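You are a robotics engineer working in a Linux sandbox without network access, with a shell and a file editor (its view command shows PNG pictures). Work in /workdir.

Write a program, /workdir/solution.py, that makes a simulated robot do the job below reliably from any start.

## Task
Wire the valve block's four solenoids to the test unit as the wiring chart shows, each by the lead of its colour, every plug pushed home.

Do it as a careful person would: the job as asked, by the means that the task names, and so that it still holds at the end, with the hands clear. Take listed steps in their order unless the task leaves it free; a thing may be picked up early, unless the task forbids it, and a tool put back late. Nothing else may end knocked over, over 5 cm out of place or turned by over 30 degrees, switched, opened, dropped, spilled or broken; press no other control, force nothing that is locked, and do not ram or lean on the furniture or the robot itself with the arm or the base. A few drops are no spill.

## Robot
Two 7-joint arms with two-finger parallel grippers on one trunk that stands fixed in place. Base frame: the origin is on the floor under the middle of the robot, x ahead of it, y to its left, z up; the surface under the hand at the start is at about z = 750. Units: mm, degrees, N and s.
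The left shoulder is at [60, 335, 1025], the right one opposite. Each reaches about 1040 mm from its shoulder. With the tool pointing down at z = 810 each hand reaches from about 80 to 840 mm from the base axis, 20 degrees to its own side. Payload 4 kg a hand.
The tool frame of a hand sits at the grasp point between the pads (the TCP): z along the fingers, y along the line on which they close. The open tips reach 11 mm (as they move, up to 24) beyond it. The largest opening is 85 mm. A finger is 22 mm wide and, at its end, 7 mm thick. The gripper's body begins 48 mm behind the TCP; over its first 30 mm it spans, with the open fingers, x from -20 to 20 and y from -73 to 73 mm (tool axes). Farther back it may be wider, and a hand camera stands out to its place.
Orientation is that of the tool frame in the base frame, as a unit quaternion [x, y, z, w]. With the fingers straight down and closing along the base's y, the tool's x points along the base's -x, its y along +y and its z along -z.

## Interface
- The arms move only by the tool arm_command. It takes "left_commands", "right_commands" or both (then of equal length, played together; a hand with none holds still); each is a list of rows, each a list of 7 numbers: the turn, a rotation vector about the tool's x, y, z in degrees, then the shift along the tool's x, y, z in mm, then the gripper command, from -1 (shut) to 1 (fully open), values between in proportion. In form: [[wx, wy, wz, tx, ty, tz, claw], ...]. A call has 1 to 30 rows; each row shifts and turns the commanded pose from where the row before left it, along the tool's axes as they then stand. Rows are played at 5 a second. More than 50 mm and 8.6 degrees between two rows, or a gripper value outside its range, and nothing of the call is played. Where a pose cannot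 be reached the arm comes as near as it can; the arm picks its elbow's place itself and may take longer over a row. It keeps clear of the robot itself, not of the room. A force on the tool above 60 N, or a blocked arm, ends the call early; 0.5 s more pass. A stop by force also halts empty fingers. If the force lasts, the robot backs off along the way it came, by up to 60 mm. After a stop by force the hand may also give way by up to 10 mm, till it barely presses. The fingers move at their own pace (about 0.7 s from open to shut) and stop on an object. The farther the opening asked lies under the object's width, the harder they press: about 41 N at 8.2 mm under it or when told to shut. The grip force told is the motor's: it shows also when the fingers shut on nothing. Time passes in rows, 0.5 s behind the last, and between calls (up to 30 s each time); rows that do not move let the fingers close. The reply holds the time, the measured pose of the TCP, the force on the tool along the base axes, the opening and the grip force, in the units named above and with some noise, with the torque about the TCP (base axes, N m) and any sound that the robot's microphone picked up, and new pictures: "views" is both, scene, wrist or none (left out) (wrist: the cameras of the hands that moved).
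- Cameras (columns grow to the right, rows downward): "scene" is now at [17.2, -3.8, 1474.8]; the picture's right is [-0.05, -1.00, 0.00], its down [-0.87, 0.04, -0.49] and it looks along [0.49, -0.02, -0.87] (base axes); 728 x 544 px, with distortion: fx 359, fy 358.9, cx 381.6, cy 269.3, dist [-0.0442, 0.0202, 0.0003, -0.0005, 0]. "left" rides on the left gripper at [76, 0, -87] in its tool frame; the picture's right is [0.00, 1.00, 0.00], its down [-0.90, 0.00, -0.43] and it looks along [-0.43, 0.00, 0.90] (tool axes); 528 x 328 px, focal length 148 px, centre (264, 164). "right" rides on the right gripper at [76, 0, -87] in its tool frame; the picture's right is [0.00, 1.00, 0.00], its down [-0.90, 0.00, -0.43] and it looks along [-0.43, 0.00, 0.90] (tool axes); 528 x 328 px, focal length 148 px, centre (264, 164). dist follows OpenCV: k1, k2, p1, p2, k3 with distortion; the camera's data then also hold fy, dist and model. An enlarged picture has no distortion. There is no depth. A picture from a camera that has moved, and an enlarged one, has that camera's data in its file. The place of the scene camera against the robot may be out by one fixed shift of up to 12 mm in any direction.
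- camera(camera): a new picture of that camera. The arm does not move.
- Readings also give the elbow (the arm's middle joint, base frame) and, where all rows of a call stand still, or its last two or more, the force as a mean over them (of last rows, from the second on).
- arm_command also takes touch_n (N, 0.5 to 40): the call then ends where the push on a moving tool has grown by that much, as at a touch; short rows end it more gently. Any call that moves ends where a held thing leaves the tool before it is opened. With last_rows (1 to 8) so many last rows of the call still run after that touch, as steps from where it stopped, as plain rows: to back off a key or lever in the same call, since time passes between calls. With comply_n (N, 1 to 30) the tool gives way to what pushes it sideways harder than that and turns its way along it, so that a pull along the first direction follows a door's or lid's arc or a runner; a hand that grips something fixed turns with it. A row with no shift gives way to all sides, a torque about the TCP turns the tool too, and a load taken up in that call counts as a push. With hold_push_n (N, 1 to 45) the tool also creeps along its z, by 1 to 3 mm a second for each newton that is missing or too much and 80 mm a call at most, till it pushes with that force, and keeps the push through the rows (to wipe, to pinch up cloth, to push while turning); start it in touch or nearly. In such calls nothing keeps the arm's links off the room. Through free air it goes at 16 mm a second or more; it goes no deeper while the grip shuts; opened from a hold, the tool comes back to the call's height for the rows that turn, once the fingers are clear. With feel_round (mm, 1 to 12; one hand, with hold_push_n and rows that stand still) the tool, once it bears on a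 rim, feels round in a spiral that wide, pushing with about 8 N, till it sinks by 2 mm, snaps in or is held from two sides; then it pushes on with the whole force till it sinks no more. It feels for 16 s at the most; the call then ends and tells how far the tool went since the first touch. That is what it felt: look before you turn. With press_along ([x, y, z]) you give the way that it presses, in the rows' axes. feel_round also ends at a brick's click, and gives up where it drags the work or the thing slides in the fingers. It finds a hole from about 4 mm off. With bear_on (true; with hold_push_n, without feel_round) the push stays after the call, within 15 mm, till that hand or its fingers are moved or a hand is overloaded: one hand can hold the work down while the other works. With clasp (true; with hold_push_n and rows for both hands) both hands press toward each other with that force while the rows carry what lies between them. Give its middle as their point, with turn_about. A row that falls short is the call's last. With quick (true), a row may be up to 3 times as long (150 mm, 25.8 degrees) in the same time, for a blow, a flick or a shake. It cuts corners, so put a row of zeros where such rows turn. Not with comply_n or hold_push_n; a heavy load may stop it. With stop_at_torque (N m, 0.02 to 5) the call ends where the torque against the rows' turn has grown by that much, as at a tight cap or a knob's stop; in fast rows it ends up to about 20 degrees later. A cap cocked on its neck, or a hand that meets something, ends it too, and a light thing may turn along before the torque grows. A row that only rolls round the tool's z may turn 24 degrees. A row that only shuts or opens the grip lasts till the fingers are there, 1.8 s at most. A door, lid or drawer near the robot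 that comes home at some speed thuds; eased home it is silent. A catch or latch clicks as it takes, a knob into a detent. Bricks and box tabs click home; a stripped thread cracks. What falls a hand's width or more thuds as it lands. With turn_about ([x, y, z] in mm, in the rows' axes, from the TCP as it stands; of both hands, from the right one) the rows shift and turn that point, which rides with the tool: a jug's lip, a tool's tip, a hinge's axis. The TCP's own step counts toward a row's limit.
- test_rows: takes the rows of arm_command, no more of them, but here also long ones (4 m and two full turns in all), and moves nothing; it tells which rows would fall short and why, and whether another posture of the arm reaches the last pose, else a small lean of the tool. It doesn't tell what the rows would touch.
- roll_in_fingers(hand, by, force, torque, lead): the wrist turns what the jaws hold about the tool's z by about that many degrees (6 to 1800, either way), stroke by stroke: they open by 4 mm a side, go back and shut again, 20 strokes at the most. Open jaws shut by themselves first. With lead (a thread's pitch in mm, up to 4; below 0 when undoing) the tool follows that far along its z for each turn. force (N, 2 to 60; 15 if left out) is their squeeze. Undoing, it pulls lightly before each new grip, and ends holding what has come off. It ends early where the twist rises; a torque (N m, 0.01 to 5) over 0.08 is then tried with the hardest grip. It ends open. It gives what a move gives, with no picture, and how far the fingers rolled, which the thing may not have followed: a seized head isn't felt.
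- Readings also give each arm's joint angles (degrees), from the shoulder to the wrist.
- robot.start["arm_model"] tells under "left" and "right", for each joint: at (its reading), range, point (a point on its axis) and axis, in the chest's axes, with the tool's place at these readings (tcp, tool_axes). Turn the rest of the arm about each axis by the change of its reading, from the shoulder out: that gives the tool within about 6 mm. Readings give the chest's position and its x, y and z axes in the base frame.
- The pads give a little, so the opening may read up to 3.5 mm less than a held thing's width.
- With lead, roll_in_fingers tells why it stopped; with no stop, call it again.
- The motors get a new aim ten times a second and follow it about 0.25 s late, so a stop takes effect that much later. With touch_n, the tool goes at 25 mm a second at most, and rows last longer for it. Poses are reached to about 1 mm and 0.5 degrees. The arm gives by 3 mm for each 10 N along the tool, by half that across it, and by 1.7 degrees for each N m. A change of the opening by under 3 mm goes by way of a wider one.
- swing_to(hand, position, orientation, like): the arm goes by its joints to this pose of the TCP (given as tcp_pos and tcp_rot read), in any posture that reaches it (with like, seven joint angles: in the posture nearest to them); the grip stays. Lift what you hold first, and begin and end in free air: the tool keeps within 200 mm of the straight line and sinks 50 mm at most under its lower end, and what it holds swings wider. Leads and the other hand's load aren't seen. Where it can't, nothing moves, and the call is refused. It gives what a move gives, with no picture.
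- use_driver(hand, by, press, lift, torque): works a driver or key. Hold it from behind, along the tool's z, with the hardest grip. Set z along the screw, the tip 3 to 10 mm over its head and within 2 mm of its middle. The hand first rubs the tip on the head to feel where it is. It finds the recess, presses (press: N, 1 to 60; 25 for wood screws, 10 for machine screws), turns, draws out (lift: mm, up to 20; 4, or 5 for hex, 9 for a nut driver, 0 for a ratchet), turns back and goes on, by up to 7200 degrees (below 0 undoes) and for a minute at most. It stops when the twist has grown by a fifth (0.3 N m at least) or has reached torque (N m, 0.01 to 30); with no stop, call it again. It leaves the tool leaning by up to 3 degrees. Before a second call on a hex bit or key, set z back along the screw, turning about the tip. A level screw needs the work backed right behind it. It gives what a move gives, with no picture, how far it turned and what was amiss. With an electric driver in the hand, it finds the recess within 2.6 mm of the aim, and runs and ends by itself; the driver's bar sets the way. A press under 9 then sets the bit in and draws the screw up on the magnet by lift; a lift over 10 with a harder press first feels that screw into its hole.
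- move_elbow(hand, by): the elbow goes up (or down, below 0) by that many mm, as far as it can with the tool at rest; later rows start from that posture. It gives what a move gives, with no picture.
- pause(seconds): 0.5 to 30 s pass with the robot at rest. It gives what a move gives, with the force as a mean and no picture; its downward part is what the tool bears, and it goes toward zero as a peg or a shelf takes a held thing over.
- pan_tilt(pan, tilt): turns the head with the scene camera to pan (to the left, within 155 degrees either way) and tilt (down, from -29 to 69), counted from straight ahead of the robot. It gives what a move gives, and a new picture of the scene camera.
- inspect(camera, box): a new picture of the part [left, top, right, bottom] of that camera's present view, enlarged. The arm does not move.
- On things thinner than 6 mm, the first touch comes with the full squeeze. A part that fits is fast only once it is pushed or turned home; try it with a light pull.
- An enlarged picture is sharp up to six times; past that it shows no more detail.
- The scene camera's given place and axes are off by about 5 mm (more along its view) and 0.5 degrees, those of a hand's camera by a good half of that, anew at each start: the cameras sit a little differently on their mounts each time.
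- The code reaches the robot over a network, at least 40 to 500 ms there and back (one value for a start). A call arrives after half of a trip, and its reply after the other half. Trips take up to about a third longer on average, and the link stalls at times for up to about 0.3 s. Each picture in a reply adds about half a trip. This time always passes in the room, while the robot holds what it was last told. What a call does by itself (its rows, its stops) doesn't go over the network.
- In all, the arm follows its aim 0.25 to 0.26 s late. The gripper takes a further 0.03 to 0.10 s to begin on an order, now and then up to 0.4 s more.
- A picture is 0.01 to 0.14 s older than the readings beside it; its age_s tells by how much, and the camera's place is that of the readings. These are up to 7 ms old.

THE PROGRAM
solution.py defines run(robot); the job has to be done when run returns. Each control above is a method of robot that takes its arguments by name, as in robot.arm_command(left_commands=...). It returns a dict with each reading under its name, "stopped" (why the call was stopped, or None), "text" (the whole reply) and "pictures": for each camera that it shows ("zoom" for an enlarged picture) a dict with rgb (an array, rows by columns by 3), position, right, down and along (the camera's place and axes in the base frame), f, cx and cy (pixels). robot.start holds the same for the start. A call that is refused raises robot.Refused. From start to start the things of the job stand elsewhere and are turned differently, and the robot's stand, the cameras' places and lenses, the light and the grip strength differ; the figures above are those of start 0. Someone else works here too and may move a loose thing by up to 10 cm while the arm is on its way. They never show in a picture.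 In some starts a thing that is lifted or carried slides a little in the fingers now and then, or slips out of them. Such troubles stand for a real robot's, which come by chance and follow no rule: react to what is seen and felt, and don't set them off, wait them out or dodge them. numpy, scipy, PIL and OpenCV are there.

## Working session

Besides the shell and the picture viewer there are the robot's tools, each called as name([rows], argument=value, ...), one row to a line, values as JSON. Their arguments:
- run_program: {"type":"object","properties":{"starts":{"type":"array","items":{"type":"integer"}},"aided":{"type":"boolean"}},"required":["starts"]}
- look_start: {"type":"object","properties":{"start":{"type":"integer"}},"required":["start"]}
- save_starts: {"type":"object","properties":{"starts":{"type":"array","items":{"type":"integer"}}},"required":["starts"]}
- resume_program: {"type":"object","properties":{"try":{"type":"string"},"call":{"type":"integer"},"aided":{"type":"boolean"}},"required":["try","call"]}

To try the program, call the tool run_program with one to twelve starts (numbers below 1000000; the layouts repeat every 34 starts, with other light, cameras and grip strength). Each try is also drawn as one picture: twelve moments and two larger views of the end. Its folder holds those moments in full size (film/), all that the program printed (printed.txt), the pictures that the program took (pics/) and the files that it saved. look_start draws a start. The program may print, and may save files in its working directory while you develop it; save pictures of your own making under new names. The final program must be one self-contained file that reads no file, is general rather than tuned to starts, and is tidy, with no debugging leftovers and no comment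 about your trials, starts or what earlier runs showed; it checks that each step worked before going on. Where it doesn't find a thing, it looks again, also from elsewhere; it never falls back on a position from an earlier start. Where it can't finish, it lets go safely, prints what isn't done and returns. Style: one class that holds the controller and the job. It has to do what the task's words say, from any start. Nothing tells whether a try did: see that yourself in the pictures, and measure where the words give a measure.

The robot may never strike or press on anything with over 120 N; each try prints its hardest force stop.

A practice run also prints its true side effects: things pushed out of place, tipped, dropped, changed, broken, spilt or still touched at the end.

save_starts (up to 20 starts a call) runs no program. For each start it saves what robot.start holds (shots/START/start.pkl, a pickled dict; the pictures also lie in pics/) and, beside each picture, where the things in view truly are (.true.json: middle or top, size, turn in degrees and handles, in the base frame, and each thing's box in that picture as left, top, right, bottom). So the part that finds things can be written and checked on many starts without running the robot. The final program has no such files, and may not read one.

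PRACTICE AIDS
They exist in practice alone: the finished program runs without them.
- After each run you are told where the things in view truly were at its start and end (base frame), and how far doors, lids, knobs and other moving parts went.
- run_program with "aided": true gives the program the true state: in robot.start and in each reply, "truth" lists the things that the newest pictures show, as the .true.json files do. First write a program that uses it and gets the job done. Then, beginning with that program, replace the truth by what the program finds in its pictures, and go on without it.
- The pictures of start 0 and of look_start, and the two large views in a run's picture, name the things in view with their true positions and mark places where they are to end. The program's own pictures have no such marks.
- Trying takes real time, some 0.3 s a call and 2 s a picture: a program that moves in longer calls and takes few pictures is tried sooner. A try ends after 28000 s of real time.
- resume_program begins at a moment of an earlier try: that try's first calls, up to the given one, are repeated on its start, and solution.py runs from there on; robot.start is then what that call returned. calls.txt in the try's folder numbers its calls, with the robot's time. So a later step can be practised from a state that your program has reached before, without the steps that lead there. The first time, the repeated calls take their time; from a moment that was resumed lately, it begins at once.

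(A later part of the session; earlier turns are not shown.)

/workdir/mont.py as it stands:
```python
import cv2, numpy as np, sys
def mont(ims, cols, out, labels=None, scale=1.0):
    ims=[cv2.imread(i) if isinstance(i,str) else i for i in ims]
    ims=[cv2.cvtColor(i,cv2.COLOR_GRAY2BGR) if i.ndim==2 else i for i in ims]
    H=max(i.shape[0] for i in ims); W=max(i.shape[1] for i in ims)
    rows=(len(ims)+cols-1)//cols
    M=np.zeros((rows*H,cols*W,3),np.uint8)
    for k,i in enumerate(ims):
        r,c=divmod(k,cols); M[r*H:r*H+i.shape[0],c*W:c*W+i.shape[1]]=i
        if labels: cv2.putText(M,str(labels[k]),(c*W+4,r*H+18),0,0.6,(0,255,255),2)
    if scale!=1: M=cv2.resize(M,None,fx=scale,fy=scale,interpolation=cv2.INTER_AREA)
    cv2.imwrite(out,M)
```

resume_program(try="008_start3", call=2, aided=true)

```text
start 3: the program ran to its end; ended at 108 s after 86 calls; force stops 0; side effects: none; picture: runs/009_start3/film.png
truly, at the start (base frame, mm): red lead middle [265.0, -62.0, 753.0]; red plug middle [282.0, 185.0, 758.0], turned -4.0 degrees; red plug middle [247.0, -309.0, 758.0], turned 176.0 degrees; yellow lead middle [418.0, -160.0, 754.0]; yellow plug middle [367.0, 73.0, 758.0], turned 0.0 degrees; yellow plug middle [475.0, -393.0, 758.0], turned -177.0 degrees; blue lead middle [506.0, -54.0, 753.0]; blue plug middle [505.0, 194.0, 758.0], turned 0.0 degrees; blue plug middle [507.0, -302.0, 758.0], turned -180.0 degrees; white lead middle [421.0, -91.0, 753.0]; white plug middle [457.0, 155.0, 758.0], turned -8.0 degrees; white plug middle [386.0, -336.0, 758.0], turned 179.0 degrees
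truly, at the end (base frame, mm): red lead middle [265.0, -62.0, 753.0]; red plug middle [282.0, 185.0, 758.0], turned -4.0 degrees; red plug middle [247.0, -309.0, 758.0], turned 176.0 degrees; yellow lead middle [420.0, -157.0, 754.0]; yellow plug middle [368.0, 80.0, 758.0], turned 3.0 degrees; yellow plug middle [476.0, -393.0, 758.0], turned -177.0 degrees; blue lead middle [494.0, -53.0, 753.0]; blue plug middle [470.0, 195.0, 758.0], turned 4.0 degrees; blue plug middle [507.0, -301.0, 758.0], turned -180.0 degrees; white lead middle [423.0, -88.0, 753.0]; white plug middle [458.0, 158.0, 758.0], turned -5.0 degrees; white plug middle [386.0, -334.0, 758.0], turned 176.0 degrees; needle bearing middle [435.0, 410.0, 760.0], turned -90.0 degrees; planet pinion middle [500.0, 400.0, 760.0], turned -90.0 degrees; pinion washer middle [375.0, 410.0, 762.0], turned -90.0 degrees; pin cap middle [320.0, 410.0, 755.0], turned -90.0 degrees
   true [367.0, 73.0, 758.0] 0.0 90 [750.0, 766.0]
roll -8 [ 0.13  0.24 -0.96] 18.7 18.2
   true [367.0, 75.0, 758.0] 0.0 90 [750.0, 766.0]
roll -14 [ 0.23  0.24 -0.94] 19.3 18.8
   true [366.0, 75.0, 758.0] 1.0 90 [750.0, 766.0]
roll -20 [ 0.33  0.24 -0.91] 19.5 19.4
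   true [365.0, 75.0, 758.0] 3.0 90 [750.0, 766.0]
roll -26 [ 0.42  0.26 -0.87] 0.0 0.0
   true [368.0, 80.0, 758.0] 3.0 90 [750.0, 766.0]
   true [505.0, 194.0, 758.0] 0.0 90 [750.0, 766.0]
ends True 0.0 26.1 26.1
   true [469.0, 193.0, 758.0] 5.0 90 [750.0, 766.0]
ends False 5.7 0.0 0.0
   true [469.0, 193.0, 758.0] 5.0 90 [750.0, 766.0]
ends False 5.9 0.0 0.0
   true [470.0, 195.0, 758.0] 4.0 90 [750.0, 766.0]
```

```bash
cd /workdir && ls && wc -l main.py dbg.py && cat main.py
```

```text
base.py
collect1.py
dbg.py
dev_cal.py
dev_cal2.py
dev_col.py
dev_rim.py
exp.py
geo.py
main.py
mont.py
obs.pkl
pics
runs
sheet.py
shots
solution.py
start0
t_crop.py
t_dbg.py
t_survey.py
t_tab.py
v
  840 main.py
  112 dbg.py
  952 total
"""Wires the valve block's solenoids to the test unit as the wiring chart shows.

Lengths are in mm, angles in degrees, places in the base frame unless said otherwise.
"""
import itertools
from types import SimpleNamespace

import cv2
import numpy as np
from scipy.optimize import least_squares
from scipy.sparse import csr_matrix
from scipy.sparse.csgraph import dijkstra
from scipy.spatial.transform import Rotation

HANDS = ('left', 'right')
UNITS = ('test unit', 'valve block')
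LABELS = ('1234', 'ABCD')
COLOURS = ('red', 'yellow', 'blue', 'white')
UP = np.array([0.0, 0.0, 1.0])

# The parts. A unit's own frame lies amid its sockets: x inward, y to the left, z up.
SOCKET_Y = np.array([72.0, 24.0, -24.0, -72.0])
SOCKET_HEIGHT = 41.5
RIM = (5.9, 3.9)
UNIT_BOXES = (
    [((0, -105, -42), (90, 105, 49)), ((38, -130, -42), (65, 130, -32))],
    [((52, -103, -42), (92, 103, 31)), ((46, -125, -42), (98, 125, -28))]
    + [((0, y - 12, -13), (55, y + 12, 13)) for y in SOCKET_Y])
PLUG = np.array([14.0, 9.0, 8.0])  # half sizes of a plug's body
NOSE, BOOT = 10.0, 8.0
LEAD_LENGTH = 505.0  # between the middles of its plugs

# The hand.
PARK = {'left': ((400.0, 500.0, 1080.0), 70), 'right': ((400.0, -500.0, 1080.0), -70)}  # place, yaw
POSTURE = [-26, 10, 0, 90, 0, 80, 136]  # either arm's joints there, the elbow up
YAW_RANGE = {'left': (-15, 175), 'right': (-175, 15)}
EYE = np.array([76.0, 0.0, -87.0])
GAZE = np.array([-0.431, 0.0, 0.902])
TIP = 23.5
LEAN = 14.0
JAWS_PLUG, JAWS_CABLE = 30.0, 22.0
PULL_HEIGHT = 22.0
HEAD_VIEWS = ((0, 55), (12, 60), (-12, 50))  # pan, tilt
HAND_VIEWS = ((0, 25, 240), (30, 22, 220), (0, 5, 230), (-15, 22, 220), (0, 28, 190), (15, 15, 200), (0, 18, 170))


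class Wiring:
    """The controller and the job."""

    class Stuck(Exception):
        """The job cannot go on."""

    def __init__(self, robot):
        self.robot = robot
        self.state = robot.start
        self.claw = dict.fromkeys(HANDS, 1.0)
        self.mount = {name: np.zeros(6) for name in (*HANDS, 'scene')}
        self.views = {}
        self.head = None
        self.heard = ''
        self.units = []
        self.table = 750.0
        self.chart = {}
        self.seated = set()

    # ------------------------------------------------------------------ geometry

    @staticmethod
    def turn(axis, angle):
        return Rotation.from_rotvec(np.multiply.outer(angle, np.eye(3)['xyz'.index(axis)]), degrees=True).as_matrix()

    def hand_axes(self, yaw=0.0, lean=0.0):
        """Tool axes: fingers down, their tips leant toward `yaw`, the camera behind them."""
        return self.turn('z', yaw) @ self.turn('y', -lean) @ np.diag([-1.0, 1.0, -1.0])

    def socket(self, unit, index):
        """Middle of a socket's mouth, and its axes."""
        middle, axes = self.units[unit]
        return middle + axes[:, 1] * SOCKET_Y[index], axes

    def home(self, colour, unit):
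        """Middle and axes of that lead's plug when it is home in the unit."""
        mouth, axes = self.socket(unit, self.chart[colour][unit])
        return mouth - axes[:, 0] * PLUG[0], axes

    def boxes(self):
        """(origin, axes, low, high) of the units' parts and of the plugs seated in them."""
        found = [(*self.units[u], *np.array(box, float)) for u in (0, 1) for box in UNIT_BOXES[u]]
        return found + [(*self.home(*end), -PLUG - [BOOT, 0, 0], PLUG) for end in self.seated]

    # ------------------------------------------------------------------- pictures

    @staticmethod
    def project(pic, points):
        ray = np.asarray(points, float) - pic['position']
        scale = pic['f'] / np.maximum(ray @ pic['along'], 1.0)
        return np.stack([pic['cx'] - 0.5 + scale * (ray @ pic['right']),
                         pic['cy'] - 0.5 + scale * (ray @ pic['down'])], -1)

    @staticmethod
    def unproject(pic, pixels, z):
        """Where the rays through these pixels come down to the height z."""
        flat = (np.asarray(pixels, float) + 0.5 - [pic['cx'], pic['cy']]) / pic['f']
        ray = pic['along'] + flat @ np.array([pic['right'], pic['down']])
        return pic['position'] + ray * (z - pic['position'][2]) / ray[..., 2:]

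    def sample(self, pic, image, points, outside=0.0):
        pixels = self.project(pic, points).astype(np.float32)
        flat = pixels.reshape(-1, 2)
        flat = np.pad(flat, ((0, -len(flat) % 1024), (0, 0))).reshape(-1, 1024, 2)
        values = cv2.remap(np.asarray(image, np.float32), flat, None, cv2.INTER_LINEAR, borderValue=outside)
        return values.ravel()[:pixels.size // 2].reshape(pixels.shape[:-1])

    @staticmethod
    def remount(pic, change):
        """The picture with its camera shifted and turned a little, in the camera's own axes."""
        axes = np.column_stack([pic['right'], pic['down'], pic['along']])
        right, down, along = (axes @ Rotation.from_rotvec(change[3:], degrees=True).as_matrix()).T
        return dict(pic, position=pic['position'] + axes @ change[:3], right=right, down=down, along=along)

    @staticmethod
    def colour_masks(pic):
        """Which pixels have each lead's colour, and which the bench mat's. Glare counts as white."""
        hue, sat, val = cv2.split(cv2.cvtColor(pic['rgb'].astype(np.float32) / 255, cv2.COLOR_RGB2HSV))
        masks = {'red': ((hue < 15) | (hue > 340)) & (sat > 0.3) & (val > 0.12),
                 'yellow': (hue > 38) & (hue < 72) & (sat > 0.35) & (val > 0.3),
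                 'blue': (hue > 203) & (hue < 245) & (sat > 0.3) & (val > 0.15),
                 'mat': (hue > 80) & (hue < 185) & (sat > 0.1)}
        level = np.median(val[masks['mat']]) if masks['mat'].any() else 0.3
        masks['white'] = ~np.any(list(masks.values()), 0) & (sat < 0.4) & (val > min(0.65, 1.15 * level + 0.08))
        return masks

    def look(self, camera, points):
        """An enlarged picture of the part of a camera's view that holds these points."""
        view = self.views[camera]
        if camera in HANDS:
            place, axes = self.pose(camera)
            view = dict(view, position=place + axes @ EYE, right=axes[:, 1], along=axes @ GAZE,
                        down=np.cross(axes @ GAZE, axes[:, 1]))
        pixels = self.project(view, points)
        size = np.array(view['rgb'].shape[1::-1])
        low = np.clip(pixels.min(0), 0, size - 30)
        high = np.clip(pixels.max(0), low + 30, size)
        reply = self.robot.inspect(camera=camera, box=[int(v) for v in (*low, *high)])
        return self.remount(reply['pictures']['zoom'], self.mount[camera])

    @staticmethod
    def around(middle, half, axes=np.eye(3)):
        """The corners of a box."""
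        return middle + (np.array(list(itertools.product((-1, 1), repeat=3))) * half) @ axes.T

    # ---------------------------------------------------------------- the sockets

    @staticmethod
    def shade(pic):
        rgb = pic['rgb'].astype(np.float32)
        return np.log(rgb.min(2) / 2 + rgb.mean(2) / 2 + 20)

    def rim_scores(self, pic, points, gap):
        """How much the picture looks like a socket's bright rim round each point."""
        shade = self.shade(pic)

        def mean(offsets):
            return np.mean([self.sample(pic, shade, points + [0, y, z], np.nan) for y, z in offsets], 0)

        ridges = []
        for side in (-1, 1):
            level = [mean([(y, side * (RIM[1] + k * gap)) for y in (-3.5, 0, 3.5)]) for k in (-1, 0, 1)]
            upright = [mean([(side * (RIM[0] + k * gap), z) for z in (-1.5, 1.5)]) for k in (-1, 0, 1)]
            ridges += [on - np.maximum(inner, outer) for inner, on, outer in (level, upright)]
        return np.nan_to_num((np.min(ridges, 0) + np.mean(ridges, 0)) / 2, nan=-1)

    def find_rows(self, pics, low, high, step, count):
        """Up to `count` rows of four rims between two corners, each as [x, y, z, yaw]."""
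        x, y = np.meshgrid(np.arange(low[0], high[0], step), np.arange(low[1], high[1], step), indexing='ij')
        points = np.stack([x, y, np.full_like(x, self.table + SOCKET_HEIGHT)], -1)
        rims = np.max([self.rim_scores(pic, points, 1.6 + 1.2 * step) for pic in pics], 0)
        rims = cv2.dilate(rims.astype(np.float32), np.ones((3, 5) if step >= 1 else (5, 7)))
        yaws, scores = np.arange(-20, 21), []
        for yaw in np.radians(yaws):
            four = np.sort([cv2.warpAffine(
                rims, np.float32([[1, 0, s * np.cos(yaw)], [0, 1, -s * np.sin(yaw)]]), rims.shape[::-1],
                flags=cv2.INTER_NEAREST | cv2.WARP_INVERSE_MAP, borderValue=-1) for s in SOCKET_Y / step], 0)
            scores.append((2 * four[0] + 2 * four[1] + four[2] + four[3]) / 6 - abs(yaw) * 0.05)
        best, rows = cv2.GaussianBlur(np.max(scores, 0), (0, 0), 0.8), []
        while len(rows) < count and best.max() > 0.4:
            at = np.unravel_index(best.argmax(), best.shape)
            rows.append(np.r_[points[at], yaws[np.argmax([s[at] for s in scores])]])
            best[np.hypot(x - x[at], y - y[at]) < 160] = -1
        return rows

    def row_sockets(self, row):
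        return row[:3] + np.outer(SOCKET_Y, self.turn('z', row[3])[:, 1])

    def rim_pixels(self, pic, row):
        """(socket's index, pixel) of each rim that shows clearly near where the row puts it."""
        y, z = np.meshgrid(np.arange(-115, 116) / 10, np.arange(-95, 96) / 10)
        line = np.maximum(abs(y) - RIM[0], abs(z) - RIM[1])[30:-30, 30:-30]
        template = np.exp(-2 * line ** 2).astype(np.float32)
        face = y[..., None] * self.turn('z', row[3])[:, 1] + z[..., None] * UP
        shade, found = self.shade(pic), []
        for index, mouth in enumerate(self.row_sockets(row)):
            patch = self.sample(pic, shade, mouth + face, np.nan)
            if not np.isnan(patch).any():
                _, score, _, (i, j) = cv2.minMaxLoc(cv2.matchTemplate(patch, template, cv2.TM_CCOEFF_NORMED))
                if score > 0.5:
                    found.append((index, self.project(pic, mouth + face[j + 65, i + 85])))
        return found

    def rim_misses(self, pic, change, row, rims):
        """How far, in mm across the line of sight, the seen rims lie from the row's sockets."""
        mouths = self.row_sockets(row)[[index for index, _ in rims]]
        miss = self.project(self.remount(pic, change), mouths) - [pixel for _, pixel in rims]
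        return miss * np.linalg.norm(mouths - pic['position'], axis=1)[:, None] / pic['f']

    def fit_row(self, row, sightings):
        """The row, and the error of the camera's mount, that explain a hand's sightings best."""
        def misses(guess):
            drift = guess[10:].reshape(-1, 2)
            seen = [(self.rim_misses(pic, guess[4:10], guess[:4], rims) + drift[k]).ravel()
                    for k, (pic, rims) in enumerate(sightings)]
            return np.r_[np.concatenate(seen) / 0.06, guess[4:7] / 3, guess[7:10] / 0.3, guess[10:] / 0.15]

        fit = least_squares(misses, np.r_[row, np.zeros(6 + 2 * len(sightings))], loss='soft_l1', x_scale='jac')
        return fit.x[:4], fit.x[4:10]

    # ------------------------------------------------------------------ the chart

    @staticmethod
    def column_of_signs(mask):
        """Middles of the tallest four like-sized signs that stand evenly one under another."""
        _, _, stats, _ = cv2.connectedComponentsWithStats(mask.astype(np.uint8))
        width, height = stats[:, 2], stats[:, 3]
        stats = stats[(height > 10) & (height < 70) & (width > 0.3 * height) & (width < 1.3 * height)]
        middles, height = stats[:, :2] + stats[:, 2:4] / 2, stats[:, 3]
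        columns = []
        for top, bottom in itertools.permutations(range(len(stats)), 2):
            step = (middles[bottom] - middles[top]) / 3
            if 1.05 * height[top] < step[1] < 1.7 * height[top] and abs(step[0]) < 0.4 * step[1]:
                miss = np.linalg.norm(middles - (middles[top] + np.arange(4)[:, None] * step)[:, None], axis=2)
                four = miss.argmin(1)
                if miss.min(1).max() < 0.2 * step[1] and np.ptp(height[four]) < 0.3 * height[top]:
                    columns.append((height[four].sum(), middles[four]))
        return max(columns, key=lambda column: column[0])[1] if columns else None

    def chart_in(self, pic):
        """{colour: (test unit's socket, valve block's socket)} as drawn, or None."""
        grey = cv2.cvtColor(pic['rgb'], cv2.COLOR_RGB2GRAY).astype(np.float32) + 10
        contrast = grey / cv2.blur(grey, (31, 31))
        digits, letters = self.column_of_signs(contrast > 1.3), self.column_of_signs(contrast < 0.6)
        if digits is None or letters is None or letters[0, 0] < digits[0, 0]:
            return None
        masks, half, ends = self.colour_masks(pic), int((digits[1, 1] - digits[0, 1]) / 3), []
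        for share in (0.25, 0.8):
            spots = (digits + share * (letters - digits)).astype(int)
            ink = np.array([[masks[colour][v - half:v + half, u - half:u + half].mean() for u, v in spots]
                            for colour in COLOURS[:3]])
            rows = [int(row) for row in ink.argmax(1)]
            if len(set(rows)) < 3 or ink.max(1).min() < 0.1:
                return None
            ends.append(rows + list({0, 1, 2, 3} - set(rows)))
        return dict(zip(COLOURS, zip(*ends)))

    # ------------------------------------------------------------ plugs and leads

    def outline_scores(self, pic, mask, middles, axes, bands):
        """How well the mask's border follows the outline of a plug's body, for many poses."""
        eye = np.einsum('ni,nij->nj', pic['position'] - middles, axes)
        total = weights = 0
        for (i, j, k), a, b in itertools.product(((0, 1, 2), (1, 2, 0), (2, 0, 1)), (-1, 1), (-1, 1)):
            on_outline = (a * eye[:, j] > PLUG[j]) != (b * eye[:, k] > PLUG[k])
            if not on_outline.any():
                continue
            edge = np.zeros((5, 3))
            edge[:, i], edge[:, j], edge[:, k] = np.linspace(-0.75, 0.75, 5), a, b
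            edge *= PLUG - 0.35
            across = np.cross(np.eye(3)[i], eye - edge[2])
            length = np.linalg.norm(across, axis=1)
            across *= (np.sign(across @ edge[2]) / length)[:, None]
            offsets = across[:, None, None, None] * np.outer((-1, 1), bands)[:, :, None, None]
            points = np.einsum('nij,nsbpj->nsbpi', axes, edge + offsets) + middles[:, None, None, None]
            inner, outer = self.sample(pic, mask, points).mean((2, 3)).T
            weight = on_outline * PLUG[i] * length / np.linalg.norm(eye - edge[2], axis=1)
            total, weights = total + weight * (inner - outer), weights + weight
        return total / weights

    def fit_outline(self, pic, mask, poses, guess, spread, grain):
< truncated lines 315-592 >
...far the hand keeps from the boxes at each pose and on its way down to it."""
        points = places[:, None] + np.einsum('nij,pj->npi', axes, self.hand_points())
        nearest = np.full(len(places), np.inf)
        for origin, frame, low, high in boxes:
            local = (points - origin) @ frame
            outside = np.maximum(np.maximum(low - local, 0) * [1, 1, 0], local - high)
            nearest = np.minimum(nearest, np.linalg.norm(outside, axis=2).min(1))
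        return nearest

    def obstacles(self, plan, lead):
        """Boxes round all that is solid on the bench, other than this lead."""
        boxes = self.boxes()
        for other in plan['leads']:
            for plug in other.plugs:
                if other is not lead and plug is not None:
                    middle, axes = self.lying(plug[None])
                    boxes.append((middle[0], axes[0], -PLUG - [BOOT, 0, 0], PLUG + [NOSE, 0, 0]))
        things = cv2.morphologyEx((plan['bench'] & (plan['masks']['mat'] < 0.5)).astype(np.uint8),
                                  cv2.MORPH_OPEN, np.ones((11, 11)))
        lines = np.concatenate([other.line for other in plan['leads']])
        for u, v, width, height, _ in cv2.connectedComponentsWithStats(things)[2][1:]:
            middle = self.unproject(plan, (u + width / 2, v + height / 2), self.table)
            if max(width, height) < 130 and np.linalg.norm(lines - middle[:2], axis=1).min() > 20:
                half = np.array([height / 2, width / 2, 35])
                boxes.append((middle, np.eye(3), -half, half))
        return boxes

    def grasp_poses(self, plugs, gap=2.0):
        """Hand poses that take lying plugs by their sides, the finger tips `gap` above the bench."""
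        middles, frames = self.lying(plugs)
        lean = np.radians(LEAN)
        rise = gap + TIP * np.cos(lean) + 11 * np.sin(lean) - PLUG[2]
        return middles + frames @ [-2 - rise * np.tan(lean), 0, rise], frames @ self.hand_axes(0, LEAN)

    def is_free(self, plug, boxes):
        return plug is not None and self.clearance(*self.grasp_poses(plug[None]), boxes)[0] > 3

    def cable_near(self, plan, lead, spot, half):
        """Whether another lead's cable runs through the rectangle round `spot` ([x, y, yaw])."""
        lines = [other.line for other in plan['leads'] if other is not lead]
        local = (np.concatenate(lines + [np.zeros((0, 2))]) - spot[:2]) @ self.turn('z', spot[2])[:2, :2]
        return bool((abs(local) < half).all(1).any())

    def hidden_by(self, plan, lead, other):
        """On how many of its steps a lead shows the other's colour instead of its own."""
        points = np.c_[lead.line[5:-5], np.full(len(lead.line) - 10, self.table + 2)]
        points = np.concatenate([points[:-1] + share * np.diff(points, axis=0) for share in (0, 0.2, 0.4, 0.6, 0.8)])
        own, over = (self.sample(plan, plan['masks'][one.colour], points) for one in (lead, other))
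        return np.sum((own < 0.2) & (over > 0.6))

    def choose_lead(self, plan):
        """A begun lead comes first, then one that must be drawn out, then the least entangled."""
        leads = [lead for lead in plan['leads'] if self.loose_ends(lead.colour)]
        wired = [(*self.home(colour, unit), -PLUG - [45, 15, 0], PLUG + [0, 15, 0]) for colour in COLOURS
                 for unit in (0, 1)]

        def rank(lead):
            ends, boxes = self.loose_ends(lead.colour), self.obstacles(plan, lead)
            if len(ends) == 1:
                return -100
            if not all(self.is_free(plug, self.boxes()) for plug in lead.plugs):
                return -50 + lead.line[:, 0].mean() / 100
            under = sum(self.hidden_by(plan, lead, other) > self.hidden_by(plan, other, lead) + 1
                        for other in leads if other is not lead)
            span = np.linalg.norm(self.home(lead.colour, 0)[0] - self.home(lead.colour, 1)[0])
            return 2 * under - span / 300 + sum(
                3 * (not self.is_free(plug, boxes)) + 0.7 * self.cable_near(plan, lead, plug, (16, 26))
                - 1.5 * (not self.is_free(plug, wired)) for plug in lead.plugs)

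        return min(leads, key=rank, default=None)

    @staticmethod
    def drag(chains, held, step):
        """Moves the held link of each chain by its step; the other links follow where they are pulled."""
        chains[np.arange(len(chains)), held] += step
        links = range(chains.shape[1])
        for link, leader in [*zip(links[1:], links), *zip(links[-2::-1], links[::-1])]:
            offset = chains[:, link] - chains[:, leader]
            excess = np.maximum(1 - 5.05 / np.maximum(np.hypot(*offset.T), 1e-6), 0)
            chains[:, link] -= offset * (excess * ((link - held) * (link - leader) > 0))[:, None]

    def plan_pull(self, plan, lead):
        """Where to pinch the cable ([x, y, yaw]) and how to pull it so that its plugs come free."""
        line, boxes, ends = lead.line, self.obstacles(plan, lead), self.loose_ends(lead.colour)
        pinches = []
        for link in range(9, len(line) - 9, 3):
            way = line[link + 2] - line[link - 2]
            spots = np.array([[*line[link], np.degrees(np.arctan2(*(sign * way)[::-1]))] for sign in (1, -1)])
            room = self.clearance(*self.pinch_poses(spots), boxes)
            if room.max() > 6 and not self.cable_near(plan, lead, spots[0], (15, 17)):
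                pinches += [(link, *spots[room.argmax()], angle) for angle in np.radians(np.arange(105, 256, 15))]
        if not pinches:
            return None
        held, spots, angles = np.array(pinches)[:, 0].astype(int), np.array(pinches)[:, 1:4], np.array(pinches)[:, 4]
        steps = 5 * np.c_[np.cos(angles), np.sin(angles)]
        chains, possible, best = np.tile(line, (len(held), 1, 1)), np.ones(len(held), bool), (-np.inf,)
        inland = cv2.distanceTransform((plan['bench'] | plan['covered']).astype(np.uint8), cv2.DIST_L2, 3)
        for count in range(1, 57):
            self.drag(chains, held, steps)
            if count % 4:
                continue
            places, axes = self.pinch_poses(spots + np.c_[count * steps, 0 * angles])
            possible &= self.clearance(places + UP * PULL_HEIGHT, axes, boxes) > 4
            possible &= self.sample(plan, inland, places - UP * TIP) > 45
            score = -0.3 * count - 100 * (self.clearance(places, axes, boxes) < 4)
            for unit, (end, inner) in enumerate(((0, 6), (-1, -7))):
                way = chains[:, end] - chains[:, inner]
                plugs = np.c_[chains[:, end], np.degrees(np.arctan2(way[:, 1], way[:, 0]))]
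                if unit in ends:
                    room = self.clearance(*self.grasp_poses(plugs), self.boxes())
                    score = score + np.minimum(room, 20) + np.minimum(room, 50) / 2 - 0.02 * plugs[:, 0]
                else:
                    possible &= np.linalg.norm(chains[:, end] - line[end], axis=1) < 1
            k = np.argmax(np.where(possible, score, -np.inf))
            if possible[k] and count >= 12 and score[k] > best[0]:
                best = score[k], spots[k], np.r_[count * steps[k], 0]
        return best[1:] or None

    def pinch_poses(self, spots):
        """Hand poses that pinch a cable at [x, y, yaw], the finger tips just off the bench."""
        return (np.c_[spots[:, :2], np.full(len(spots), self.table + TIP + 1)],
                self.turn('z', spots[:, 2]) @ self.hand_axes())

    # -------------------------------------------------------------------- the job

    @staticmethod
    def hand_for(yaw, preferred):
        """The hand whose wrist can turn to that yaw."""
        return next((hand for hand in (preferred, *HANDS) if YAW_RANGE[hand][0] <= yaw <= YAW_RANGE[hand][1]),
                    HANDS[int(yaw < 0)])

    def hover(self, hand, place, axes, width):
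        """Brings the hand, opened to that width, from its parking place to just above a pose."""
        self.claw[hand] = width / 42.6 - 1
        return (self.go(hand, place + UP * 150, axes, within=8)
                and self.go(hand, place + UP * 75, axes) and self.go(hand, place + UP * 40, axes, touch_n=6))

    def draw_out(self, plan, lead):
        """Pinches the cable and pulls the lead away from what keeps the hand off its plugs."""
        pull = self.plan_pull(plan, lead)
        if pull is None:
            return False
        spot, way = pull
        hand = self.hand_for(spot[2], HANDS[int(spot[1] < 0)])
        (place,), (axes,) = self.pinch_poses(spot[None])
        if self.hover(hand, place, axes, JAWS_CABLE):
            offsets = np.arange(-10, 10.1, 0.5)
            strip = (place - UP * (TIP - 1) + np.outer(offsets, axes[:, 1]))[:, None] + np.outer((-8, 0, 8), axes[:, 0])
            pic = self.look(hand, self.around(place - UP * TIP, [35, 35, 0]))
            shows = self.sample(pic, self.colour_masks(pic)[lead.colour], strip).mean(1)
            if shows.sum() > 3:
                place = place + axes[:, 1] * np.average(offsets, weights=shows)
                self.go(hand, place + UP * 10, axes, within=1, touch_n=6)
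                self.move({hand: (place - UP * 5, axes)}, step=2, touch_n=3)
                self.shift(hand, UP * 0.8)
                self.grip(hand, 0)
                self.shift(hand, UP * PULL_HEIGHT, step=10)
                self.shift(hand, way, touch_n=5)
                self.shift(hand, -UP * (PULL_HEIGHT - 8), touch_n=4)
                self.grip(hand, JAWS_CABLE)
                self.shift(hand, UP * 60)
        self.park(hand)
        return True

    def pick(self, hand, colour, plug, gap):
        """Takes hold of a lying plug; gives its middle and axes in the tool frame, or None."""
        (place,), (axes,) = self.grasp_poses(plug[None], gap)
        if not self.hover(hand, place, axes, JAWS_PLUG):
            return None
        pic = self.look(hand, self.around(np.r_[plug[:2], self.table + PLUG[2]], [45, 45, 0]))
        near = [seen for seen in self.plugs_in(pic, self.colour_masks(pic), colour)
                if np.linalg.norm(seen[:2] - plug[:2]) < 12]
        if not near or abs((near[0][2] - plug[2] + 90) % 180 - 90) > 25:
            return None
        plug = np.r_[near[0][:2], plug[2] + (near[0][2] - plug[2] + 90) % 180 - 90]
        (place,), (axes,) = self.grasp_poses(plug[None], gap)
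        self.go(hand, place + UP * 22, axes, within=1, touch_n=5)
        self.go(hand, place, axes, within=0.7, touch_n=4)
        if self.pose(hand)[0][2] > place[2] + 5:
            return None
        self.grip(hand, 0)
        if abs(self.opening(hand) - 2 * PLUG[1]) > 1.2:
            return None
        place, axes = self.pose(hand)
        middle = axes.T @ (np.r_[plug[:2], self.table + PLUG[2]] - place) * [1, 0, 1]
        return middle, self.hand_axes(0, np.degrees(np.arcsin(-axes[2, 0]))).T

    def holding(self, hand):
        return self.opening(hand) > 2 * PLUG[2] - 2

    @staticmethod
    def pose_for(hold, middle, axes):
        """The hand's pose that puts the plug it holds at that middle with those axes."""
        tool = axes @ hold[1].T
        return middle - tool @ hold[0], tool

    def carry(self, hand, hold, home, frame):
        """Takes the held plug over the other leads to a place in front of its socket."""
        if not self.shift(hand, UP * 55, touch_n=6):
            return False
        place, axes = self.pose(hand)
        depth = (home - place) @ frame[:, 0]
        if depth < 60 and not self.shift(hand, frame[:, 0] * (depth - 60), touch_n=6):
            return False
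        return self.move({hand: self.pose_for(hold, home + frame @ [-40, 0, 25], frame)}, touch_n=6)

    def insert(self, hand, hold, home, frame):
        """Pushes the held plug into its socket; True once it has clicked home."""
        for attempt in range(3):
            if not (self.go(hand, *self.pose_for(hold, home - frame[:, 0] * 24, frame), touch_n=6)
                    and self.go(hand, *self.pose_for(hold, home - frame[:, 0] * (NOSE + 3.5), frame), within=0.5)):
                return False
            self.heard = ''
            self.play({hand: np.zeros((10, 6))}, hold_push_n=20, feel_round=4 + 2 * attempt,
                      press_along=[float(v) for v in self.pose(hand)[1].T @ frame[:, 0]])
            place, axes = self.pose(hand)
            if 'snap' in self.heard and (home - place - axes @ hold[0]) @ frame[:, 0] < 3:
                return True
            self.shift(hand, -frame[:, 0] * 16, step=4)
            if not self.holding(hand):
                return False
        return False

    def let_go(self, hand):
        """Opens the fingers, after laying a plug that is still held on the bench."""
        if self.claw[hand] == -1 and self.holding(hand):
            place, _ = self.pose(hand)
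            depth = min((middle - place) @ axes[:, 0] for middle, axes in self.units)
            if place[2] > self.table + 45:
                self.shift(hand, [min(depth - 110, 0), 0, 0], touch_n=5)
                self.shift(hand, UP * (self.table + 28 - self.pose(hand)[0][2]), touch_n=4)
        self.grip(hand, JAWS_PLUG)

    def plug_in(self, plan, lead, unit):
        plug = lead.plugs[unit]
        hand = self.hand_for(plug[2], HANDS[int(self.units[unit][0][1] < self.units[1 - unit][0][1])])
        gap = 5.5 if self.cable_near(plan, lead, plug, (16, 26)) else 2.0
        home, frame = self.home(lead.colour, unit)
        hold = self.pick(hand, lead.colour, plug, gap)
        if hold and self.carry(hand, hold, home, frame) and self.insert(hand, hold, home, frame):
            self.seated.add((lead.colour, unit))
            self.grip(hand, JAWS_PLUG - 3)
        else:
            self.let_go(hand)
        self.park(hand)

    def wire(self):
        for _ in range(30):
            plan = self.survey()
            lead = self.choose_lead(plan)
            if lead is None:
                return
            ends, boxes = self.loose_ends(lead.colour), self.obstacles(plan, lead)
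            if all(self.is_free(lead.plugs[unit], boxes) for unit in ends):
                self.plug_in(plan, lead, min(ends, key=lambda unit: np.linalg.norm(
                    self.home(lead.colour, unit)[0][:2] - lead.line[unit - 1])))
            elif not self.draw_out(plan, lead):
                raise self.Stuck(f'the {lead.colour} lead cannot be reached')

    def run(self):
        try:
            self.views.update(self.robot.start['pictures'])
            for hand in HANDS:
                self.unwind(hand)
            self.find_units()
            self.read_chart()
            self.wire()
        except (self.Stuck, self.robot.Refused) as trouble:
            print(f'Stopped: {trouble}')
        for colour, unit in itertools.product(COLOURS, (0, 1)):
            if (colour, unit) not in self.seated:
                print(f'Not done: the {colour} lead is not plugged into the {UNITS[unit]}.')


def run(robot):
    Wiring(robot).run()
```

```bash
cd /workdir && cat dbg.py && cat sheet.py && cat exp.py && cat t_survey.py
```

```text
import pickle, traceback, time as _time


class Debug(Wiring):
    def __init__(self, robot):
        super().__init__(robot)
        self.f = open('log.txt', 'w'); self.n = 0; self.calls = 0; self.truth = None; self.ctx = ''; self.low = 9999
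        outer = self

        class Proxy:
            start = robot.start
            Refused = robot.Refused
            def __getattr__(s, name):
                def call(**kw):
                    r = getattr(robot, name)(**kw)
                    outer.calls += 1
                    if r.get('truth'): outer.truth = r['truth']
                    if name != 'inspect' and name != 'pan_tilt':
                        h = kw.get('hand') or ('left' if 'left_commands' in kw else 'right')
                        outer.low = min(outer.low, r['left_elbow'][2], r['right_elbow'][2])
                        extra = [l for l in r['text'].split('\n') if l and not l.startswith(('left', 'right', 'chest', 'head', 'time'))]
                        opts = {k: v for k, v in kw.items() if not k.endswith('commands') and k in ('touch_n', 'feel_round', 'hold_push_n')}
                        outer.log(f"   #{outer.calls} t{r['time']:.0f} {name[:5]} {h[0]} {opts or ''} {list(map(float, r[h + '_tcp_pos']))} F{list(map(float, r[h + '_ft_force']))} o{r[h + '_opening']} j{[round(v) for v in r[h + '_joint angles']]} e{r[h + '_elbow'][2]:.0f}", r['stopped'] or '', str(extra)[:400] if extra else '')
                    return r
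                return call
        self.robot = Proxy()

    def log(self, *a):
        print(*a, file=self.f, flush=True)

    def look(self, camera, points):
        pic = super().look(camera, points)
        self.n += 1
        self.lastpic = pic
        name = f'p{self.n:03d}_{camera}{self.ctx}'
        pickle.dump(dict(pic, truth=self.truth, pose={h: self.pose(h) for h in HANDS}, units=self.units, table=self.table, seated=set(self.seated), chart=self.chart), open(name + '.pkl', 'wb'))
        self.log('   pic', name)
        return pic

    def find_units(self):
        super().find_units()
        self.log('UNITS', [(m.round(2).tolist(), round(float(np.degrees(np.arctan2(a[1, 0], a[0, 0]))), 2)) for m, a in self.units], {k: v.round(2).tolist() for k, v in self.mount.items()})

    def survey(self):
        self.ctx = '_survey'
        plan = super().survey()
        self.ctx = ''
        im = np.zeros(plan['covered'].shape + (3,), np.uint8)
        im[plan['masks']['mat'] > .5] = (30, 60, 30); im[plan['covered']] = (80, 80, 80)
        for c, bgr in zip(COLOURS, ((0, 0, 255), (0, 255, 255), (255, 80, 0), (255, 255, 255))): im[plan['masks'][c] > .5] = bgr
        for L in plan['leads']:
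            cv2.polylines(im, [self.project(plan, np.c_[L.line, np.full(len(L.line), self.table + 2)]).astype(np.int32)], False, (255, 0, 255))
            for p in L.plugs:
                if p is not None:
                    m, a = self.lying(p[None]); q = self.project(plan, [m[0], m[0] + a[0][:, 0] * 35]).astype(int)
                    cv2.arrowedLine(im, tuple(map(int, q[0])), tuple(map(int, q[1])), (0, 255, 0), 1)
        cv2.imwrite(f'plan{self.n:03d}.png', im)
        self.log(f'SURVEY plan{self.n:03d}', ' | '.join(f"{L.colour} L{5 * len(L.line)} " + ' '.join('-' if p is None else str(p.round().astype(int).tolist()) for p in L.plugs) for L in plan['leads']))
        return plan

    def plan_pull(self, plan, lead):
        r = super().plan_pull(plan, lead)
        self.log('PULL', lead.colour, r and [v.round().tolist() for v in r])
        return r

    def inhand(self, hand, hold, tag):
        place, axes = self.pose(hand)
        self.ctx = '_' + tag
        self.look(hand, self.around(place + axes @ hold[0], [26, 26, 12], axes))
        self.ctx = ''
        msg = ''
        if self.truth:
            T = [t for t in self.truth if t['name'] == self.colour + ' plug']
            if T:
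                t = min(T, key=lambda t: np.linalg.norm(t['centre'] - place))
                msg = f"true-belief {(axes.T @ (t['centre'] - place) - hold[0]).round(1)} tilt {t['tilt']} yaw {t['yaw']} size {t['size']}"
        self.log('INHAND', tag, hold[0].round(1), msg)

    def pick(self, hand, colour, plug, gap):
        self.colour = colour
        self.log('PICK', hand, colour, plug.round(1), gap)
        self.ctx = '_pick'
        r = super().pick(hand, colour, plug, gap)
        self.ctx = ''
        if r: self.inhand(hand, r, 'grasp')
        else: self.log('PICK FAILED'); print('pick failed', colour)
        return r

    def carry(self, hand, hold, home, frame):
        r = super().carry(hand, hold, home, frame)
        if r: self.inhand(hand, hold, 'carried')
        else: self.log('CARRY FAILED'); print('carry failed', self.colour, (self.state['stopped'] or '')[28:70])
        return r

    def insert(self, hand, hold, home, frame):
        r = super().insert(hand, hold, home, frame)
        place, axes = self.pose(hand)
        self.log('INSERT', r, 'off', (frame.T @ (place + axes @ hold[0] - home)).round(1))
        if not r: print('insert failed', self.colour)
        return r


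def run(robot):
    d = Debug(robot)
    try:
        d.run()
    except Exception:
        traceback.print_exc(file=d.f); d.f.flush()
        print(traceback.format_exc()[-600:])
    print('seated', len(d.seated), 'elbow', d.low)
import sys, glob, pickle, cv2, numpy as np
from mont import mont
def sheet(files,cols=3,scale=1.0,out='v/b.png'):
    ims=[];lab=[]
    for f in files:
        if f.endswith('.pkl'): ims.append(pickle.load(open(f,'rb'))['rgb'][...,::-1].copy())
        else: ims.append(cv2.imread(f))
        lab.append(f.split('/')[-2][-7:]+' '+f.split('/')[-1][:-4])
    H=min(i.shape[0] for i in ims)
    ims=[cv2.resize(i,(int(i.shape[1]*H/i.shape[0]),H),interpolation=cv2.INTER_AREA) for i in ims]
    mont(ims,cols,out,lab,scale)
if __name__=='__main__':
    D=sys.argv[1]; fs=[]
    for n in sys.argv[4:]:
        fs+=sorted(glob.glob(f'{D}/p{int(n):03d}_*.pkl')) if n.isdigit() else sorted(glob.glob(f'{D}/{n}'))
    sheet(fs,int(sys.argv[2]),float(sys.argv[3]))


def run(robot):
    d = Debug(robot)
    d.views.update({h: dict(f=147.6, cx=264, cy=164, rgb=np.zeros((328, 528))) for h in HANDS})
    d.units = [(np.array([535, 90, 791.5]), np.eye(3)), (np.array([535, -210, 791.5]), np.eye(3))]
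    d.chart = dict(zip(COLOURS, [(0, 1), (1, 3), (2, 0), (3, 2)]))
    def true(colour, near, hand):
        d.look(hand, d.around(np.r_[near[:2], 758], [45, 45, 0]))
        t = min([t for t in d.truth if t['name'] == colour + ' plug'], key=lambda t: np.linalg.norm(np.array(t['centre'][:2]) - near[:2]))
        print('   true', t['centre'], t['yaw'], t['tilt'], t['foot_top_z'])
        return np.r_[t['centre'][:2], t['yaw'] + 90]
    def pose(plug, gap, roll, spin, width):
        frame = d.turn('z', plug[2]); axes = frame @ d.turn('x', roll) @ d.turn('z', spin) @ d.hand_axes(0, 14)
        low = (d.around([0, 0, TIP], [11, width / 2 + 7, 0]) @ axes[2]).min()
        return np.r_[plug[:2], 758] - frame[:, 0] * 1 - axes[:, 0] * -2 + axes[:, 2] * (750 + gap - low - 758) / axes[2, 2], axes
    hand = 'left'; plug = np.array([367, 73, 90.]); d.colour = 'yellow'
    for roll in (-8, -14, -20, -26):
        place, axes = pose(plug, 1.5, roll, 0, 28)
        d.claw[hand] = 28 / 42.6 - 1
        d.go(hand, place - axes[:, 2] * 60, axes)
        plug = true('yellow', plug, hand)
        place, axes = pose(plug, 1.5, roll, 0, 28)
        d.go(hand, place - axes[:, 2] * 22, axes, within=1, touch_n=5)
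        d.go(hand, place, axes, within=0.7, touch_n=4)
        d.grip(hand, 0); o = d.opening(hand)
        d.shift(hand, UP * 30)
        place, axes = d.pose(hand)
        print('roll', roll, axes[:, 2].round(2), o, d.opening(hand))
        d.inhand(hand, (np.array([-2, 0, 20.]), None), 'roll')
        d.shift(hand, -UP * 29); d.grip(hand, 28); d.shift(hand, UP * 40)
    true('yellow', plug, hand)
    d.shift(hand, UP * 80)
    plug = np.array([505, 194, 90.]); d.colour = 'blue'
    place, axes = pose(plug, 10, 0, -90, 36)
    d.claw[hand] = 36 / 42.6 - 1
    d.go(hand, place - axes[:, 2] * 60, axes)
    plug = true('blue', plug, hand)
    for k in range(3):
        place, axes = pose(plug, 10, 0, -90, 36)
        d.go(hand, place - axes[:, 2] * 22, axes, within=1, touch_n=5)
        ok = d.go(hand, place - UP * (0, 1.5, 5)[k], axes, within=0.7, touch_n=3)
        z = d.pose(hand)[0][2] - place[2]
        d.grip(hand, 0); o = d.opening(hand)
        d.inhand(hand, (np.array([-2, 0, 20.]), None), 'ends')
        d.shift(hand, UP * 6)
        d.shift(hand, [-35, 0, 0], touch_n=5)
        print('ends', ok, round(z, 1), o, d.opening(hand))
        d.shift(hand, -UP * 5); d.grip(hand, 36); d.shift(hand, UP * 40)
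        plug = true('blue', plug - [35, 0, 0], hand)
import pickle, time, json, sys, numpy as np, cv2
from types import SimpleNamespace
from main import *
from mont import mont
def load(p): return pickle.load(open(p,'rb'))
ims=[]
for s in range(10):
    D=f'runs/005_start{s}/'
    w=Wiring(SimpleNamespace(start=load(f'shots/{s}/start.pkl')))
    pics=[load(D+'benchL.pkl'),load(D+'benchR.pkl')]
    t=time.time()
    rows=sorted(w.find_rows(pics,(420,-480),(700,380),1.0,2),key=lambda r:-r[1])
    w.units=[(r[:3],w.turn('z',r[3])) for r in rows]
    w.chart=w.chart_in(load(D+'units.pkl'))
    t1=time.time()
    plan=w.plan_view(pics)
    im=np.zeros(plan['covered'].shape+(3,),np.uint8)
    im[plan['masks']['mat']>.5]=(30,60,30); im[plan['covered']]=(80,80,80)
    for c,bgr in zip(COLOURS,((0,0,255),(0,255,255),(255,80,0),(255,255,255))): im[plan['masks'][c]>.5]=bgr
    tr=[t for t in json.load(open(f'shots/{s}/pics/000_scene.true.json'))['things'] if 'plug' in t['name']]
    out=[]
    for c in COLOURS:
        L=w.trace(plan,c)
        if L is None: out.append(c+' NONE'); continue
        cv2.polylines(im,[w.project(plan,np.c_[L.line,np.full(len(L.line),752)]).astype(np.int32)],False,(255,0,255))
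        for p in L.plugs:
            if p is None: out.append(c[0]+' none'); continue
            T=min([t for t in tr if t['name'].startswith(c)],key=lambda t:np.hypot(*(p[:2]-t['centre'][:2])))
            out.append(f"{c[0]} {p[0]-T['centre'][0]:.0f},{p[1]-T['centre'][1]:.0f},{(p[2]-T['yaw']-90+180)%360-180:.0f}")
        out.append(f'L{len(L.line)*5}')
    print(s,list(w.chart.values())==[(0, 1), (1, 3), (2, 0), (3, 2)],' | '.join(out))
    ims.append(im)
mont(ims,2,'v/b.png',list(range(10)),0.7)
```

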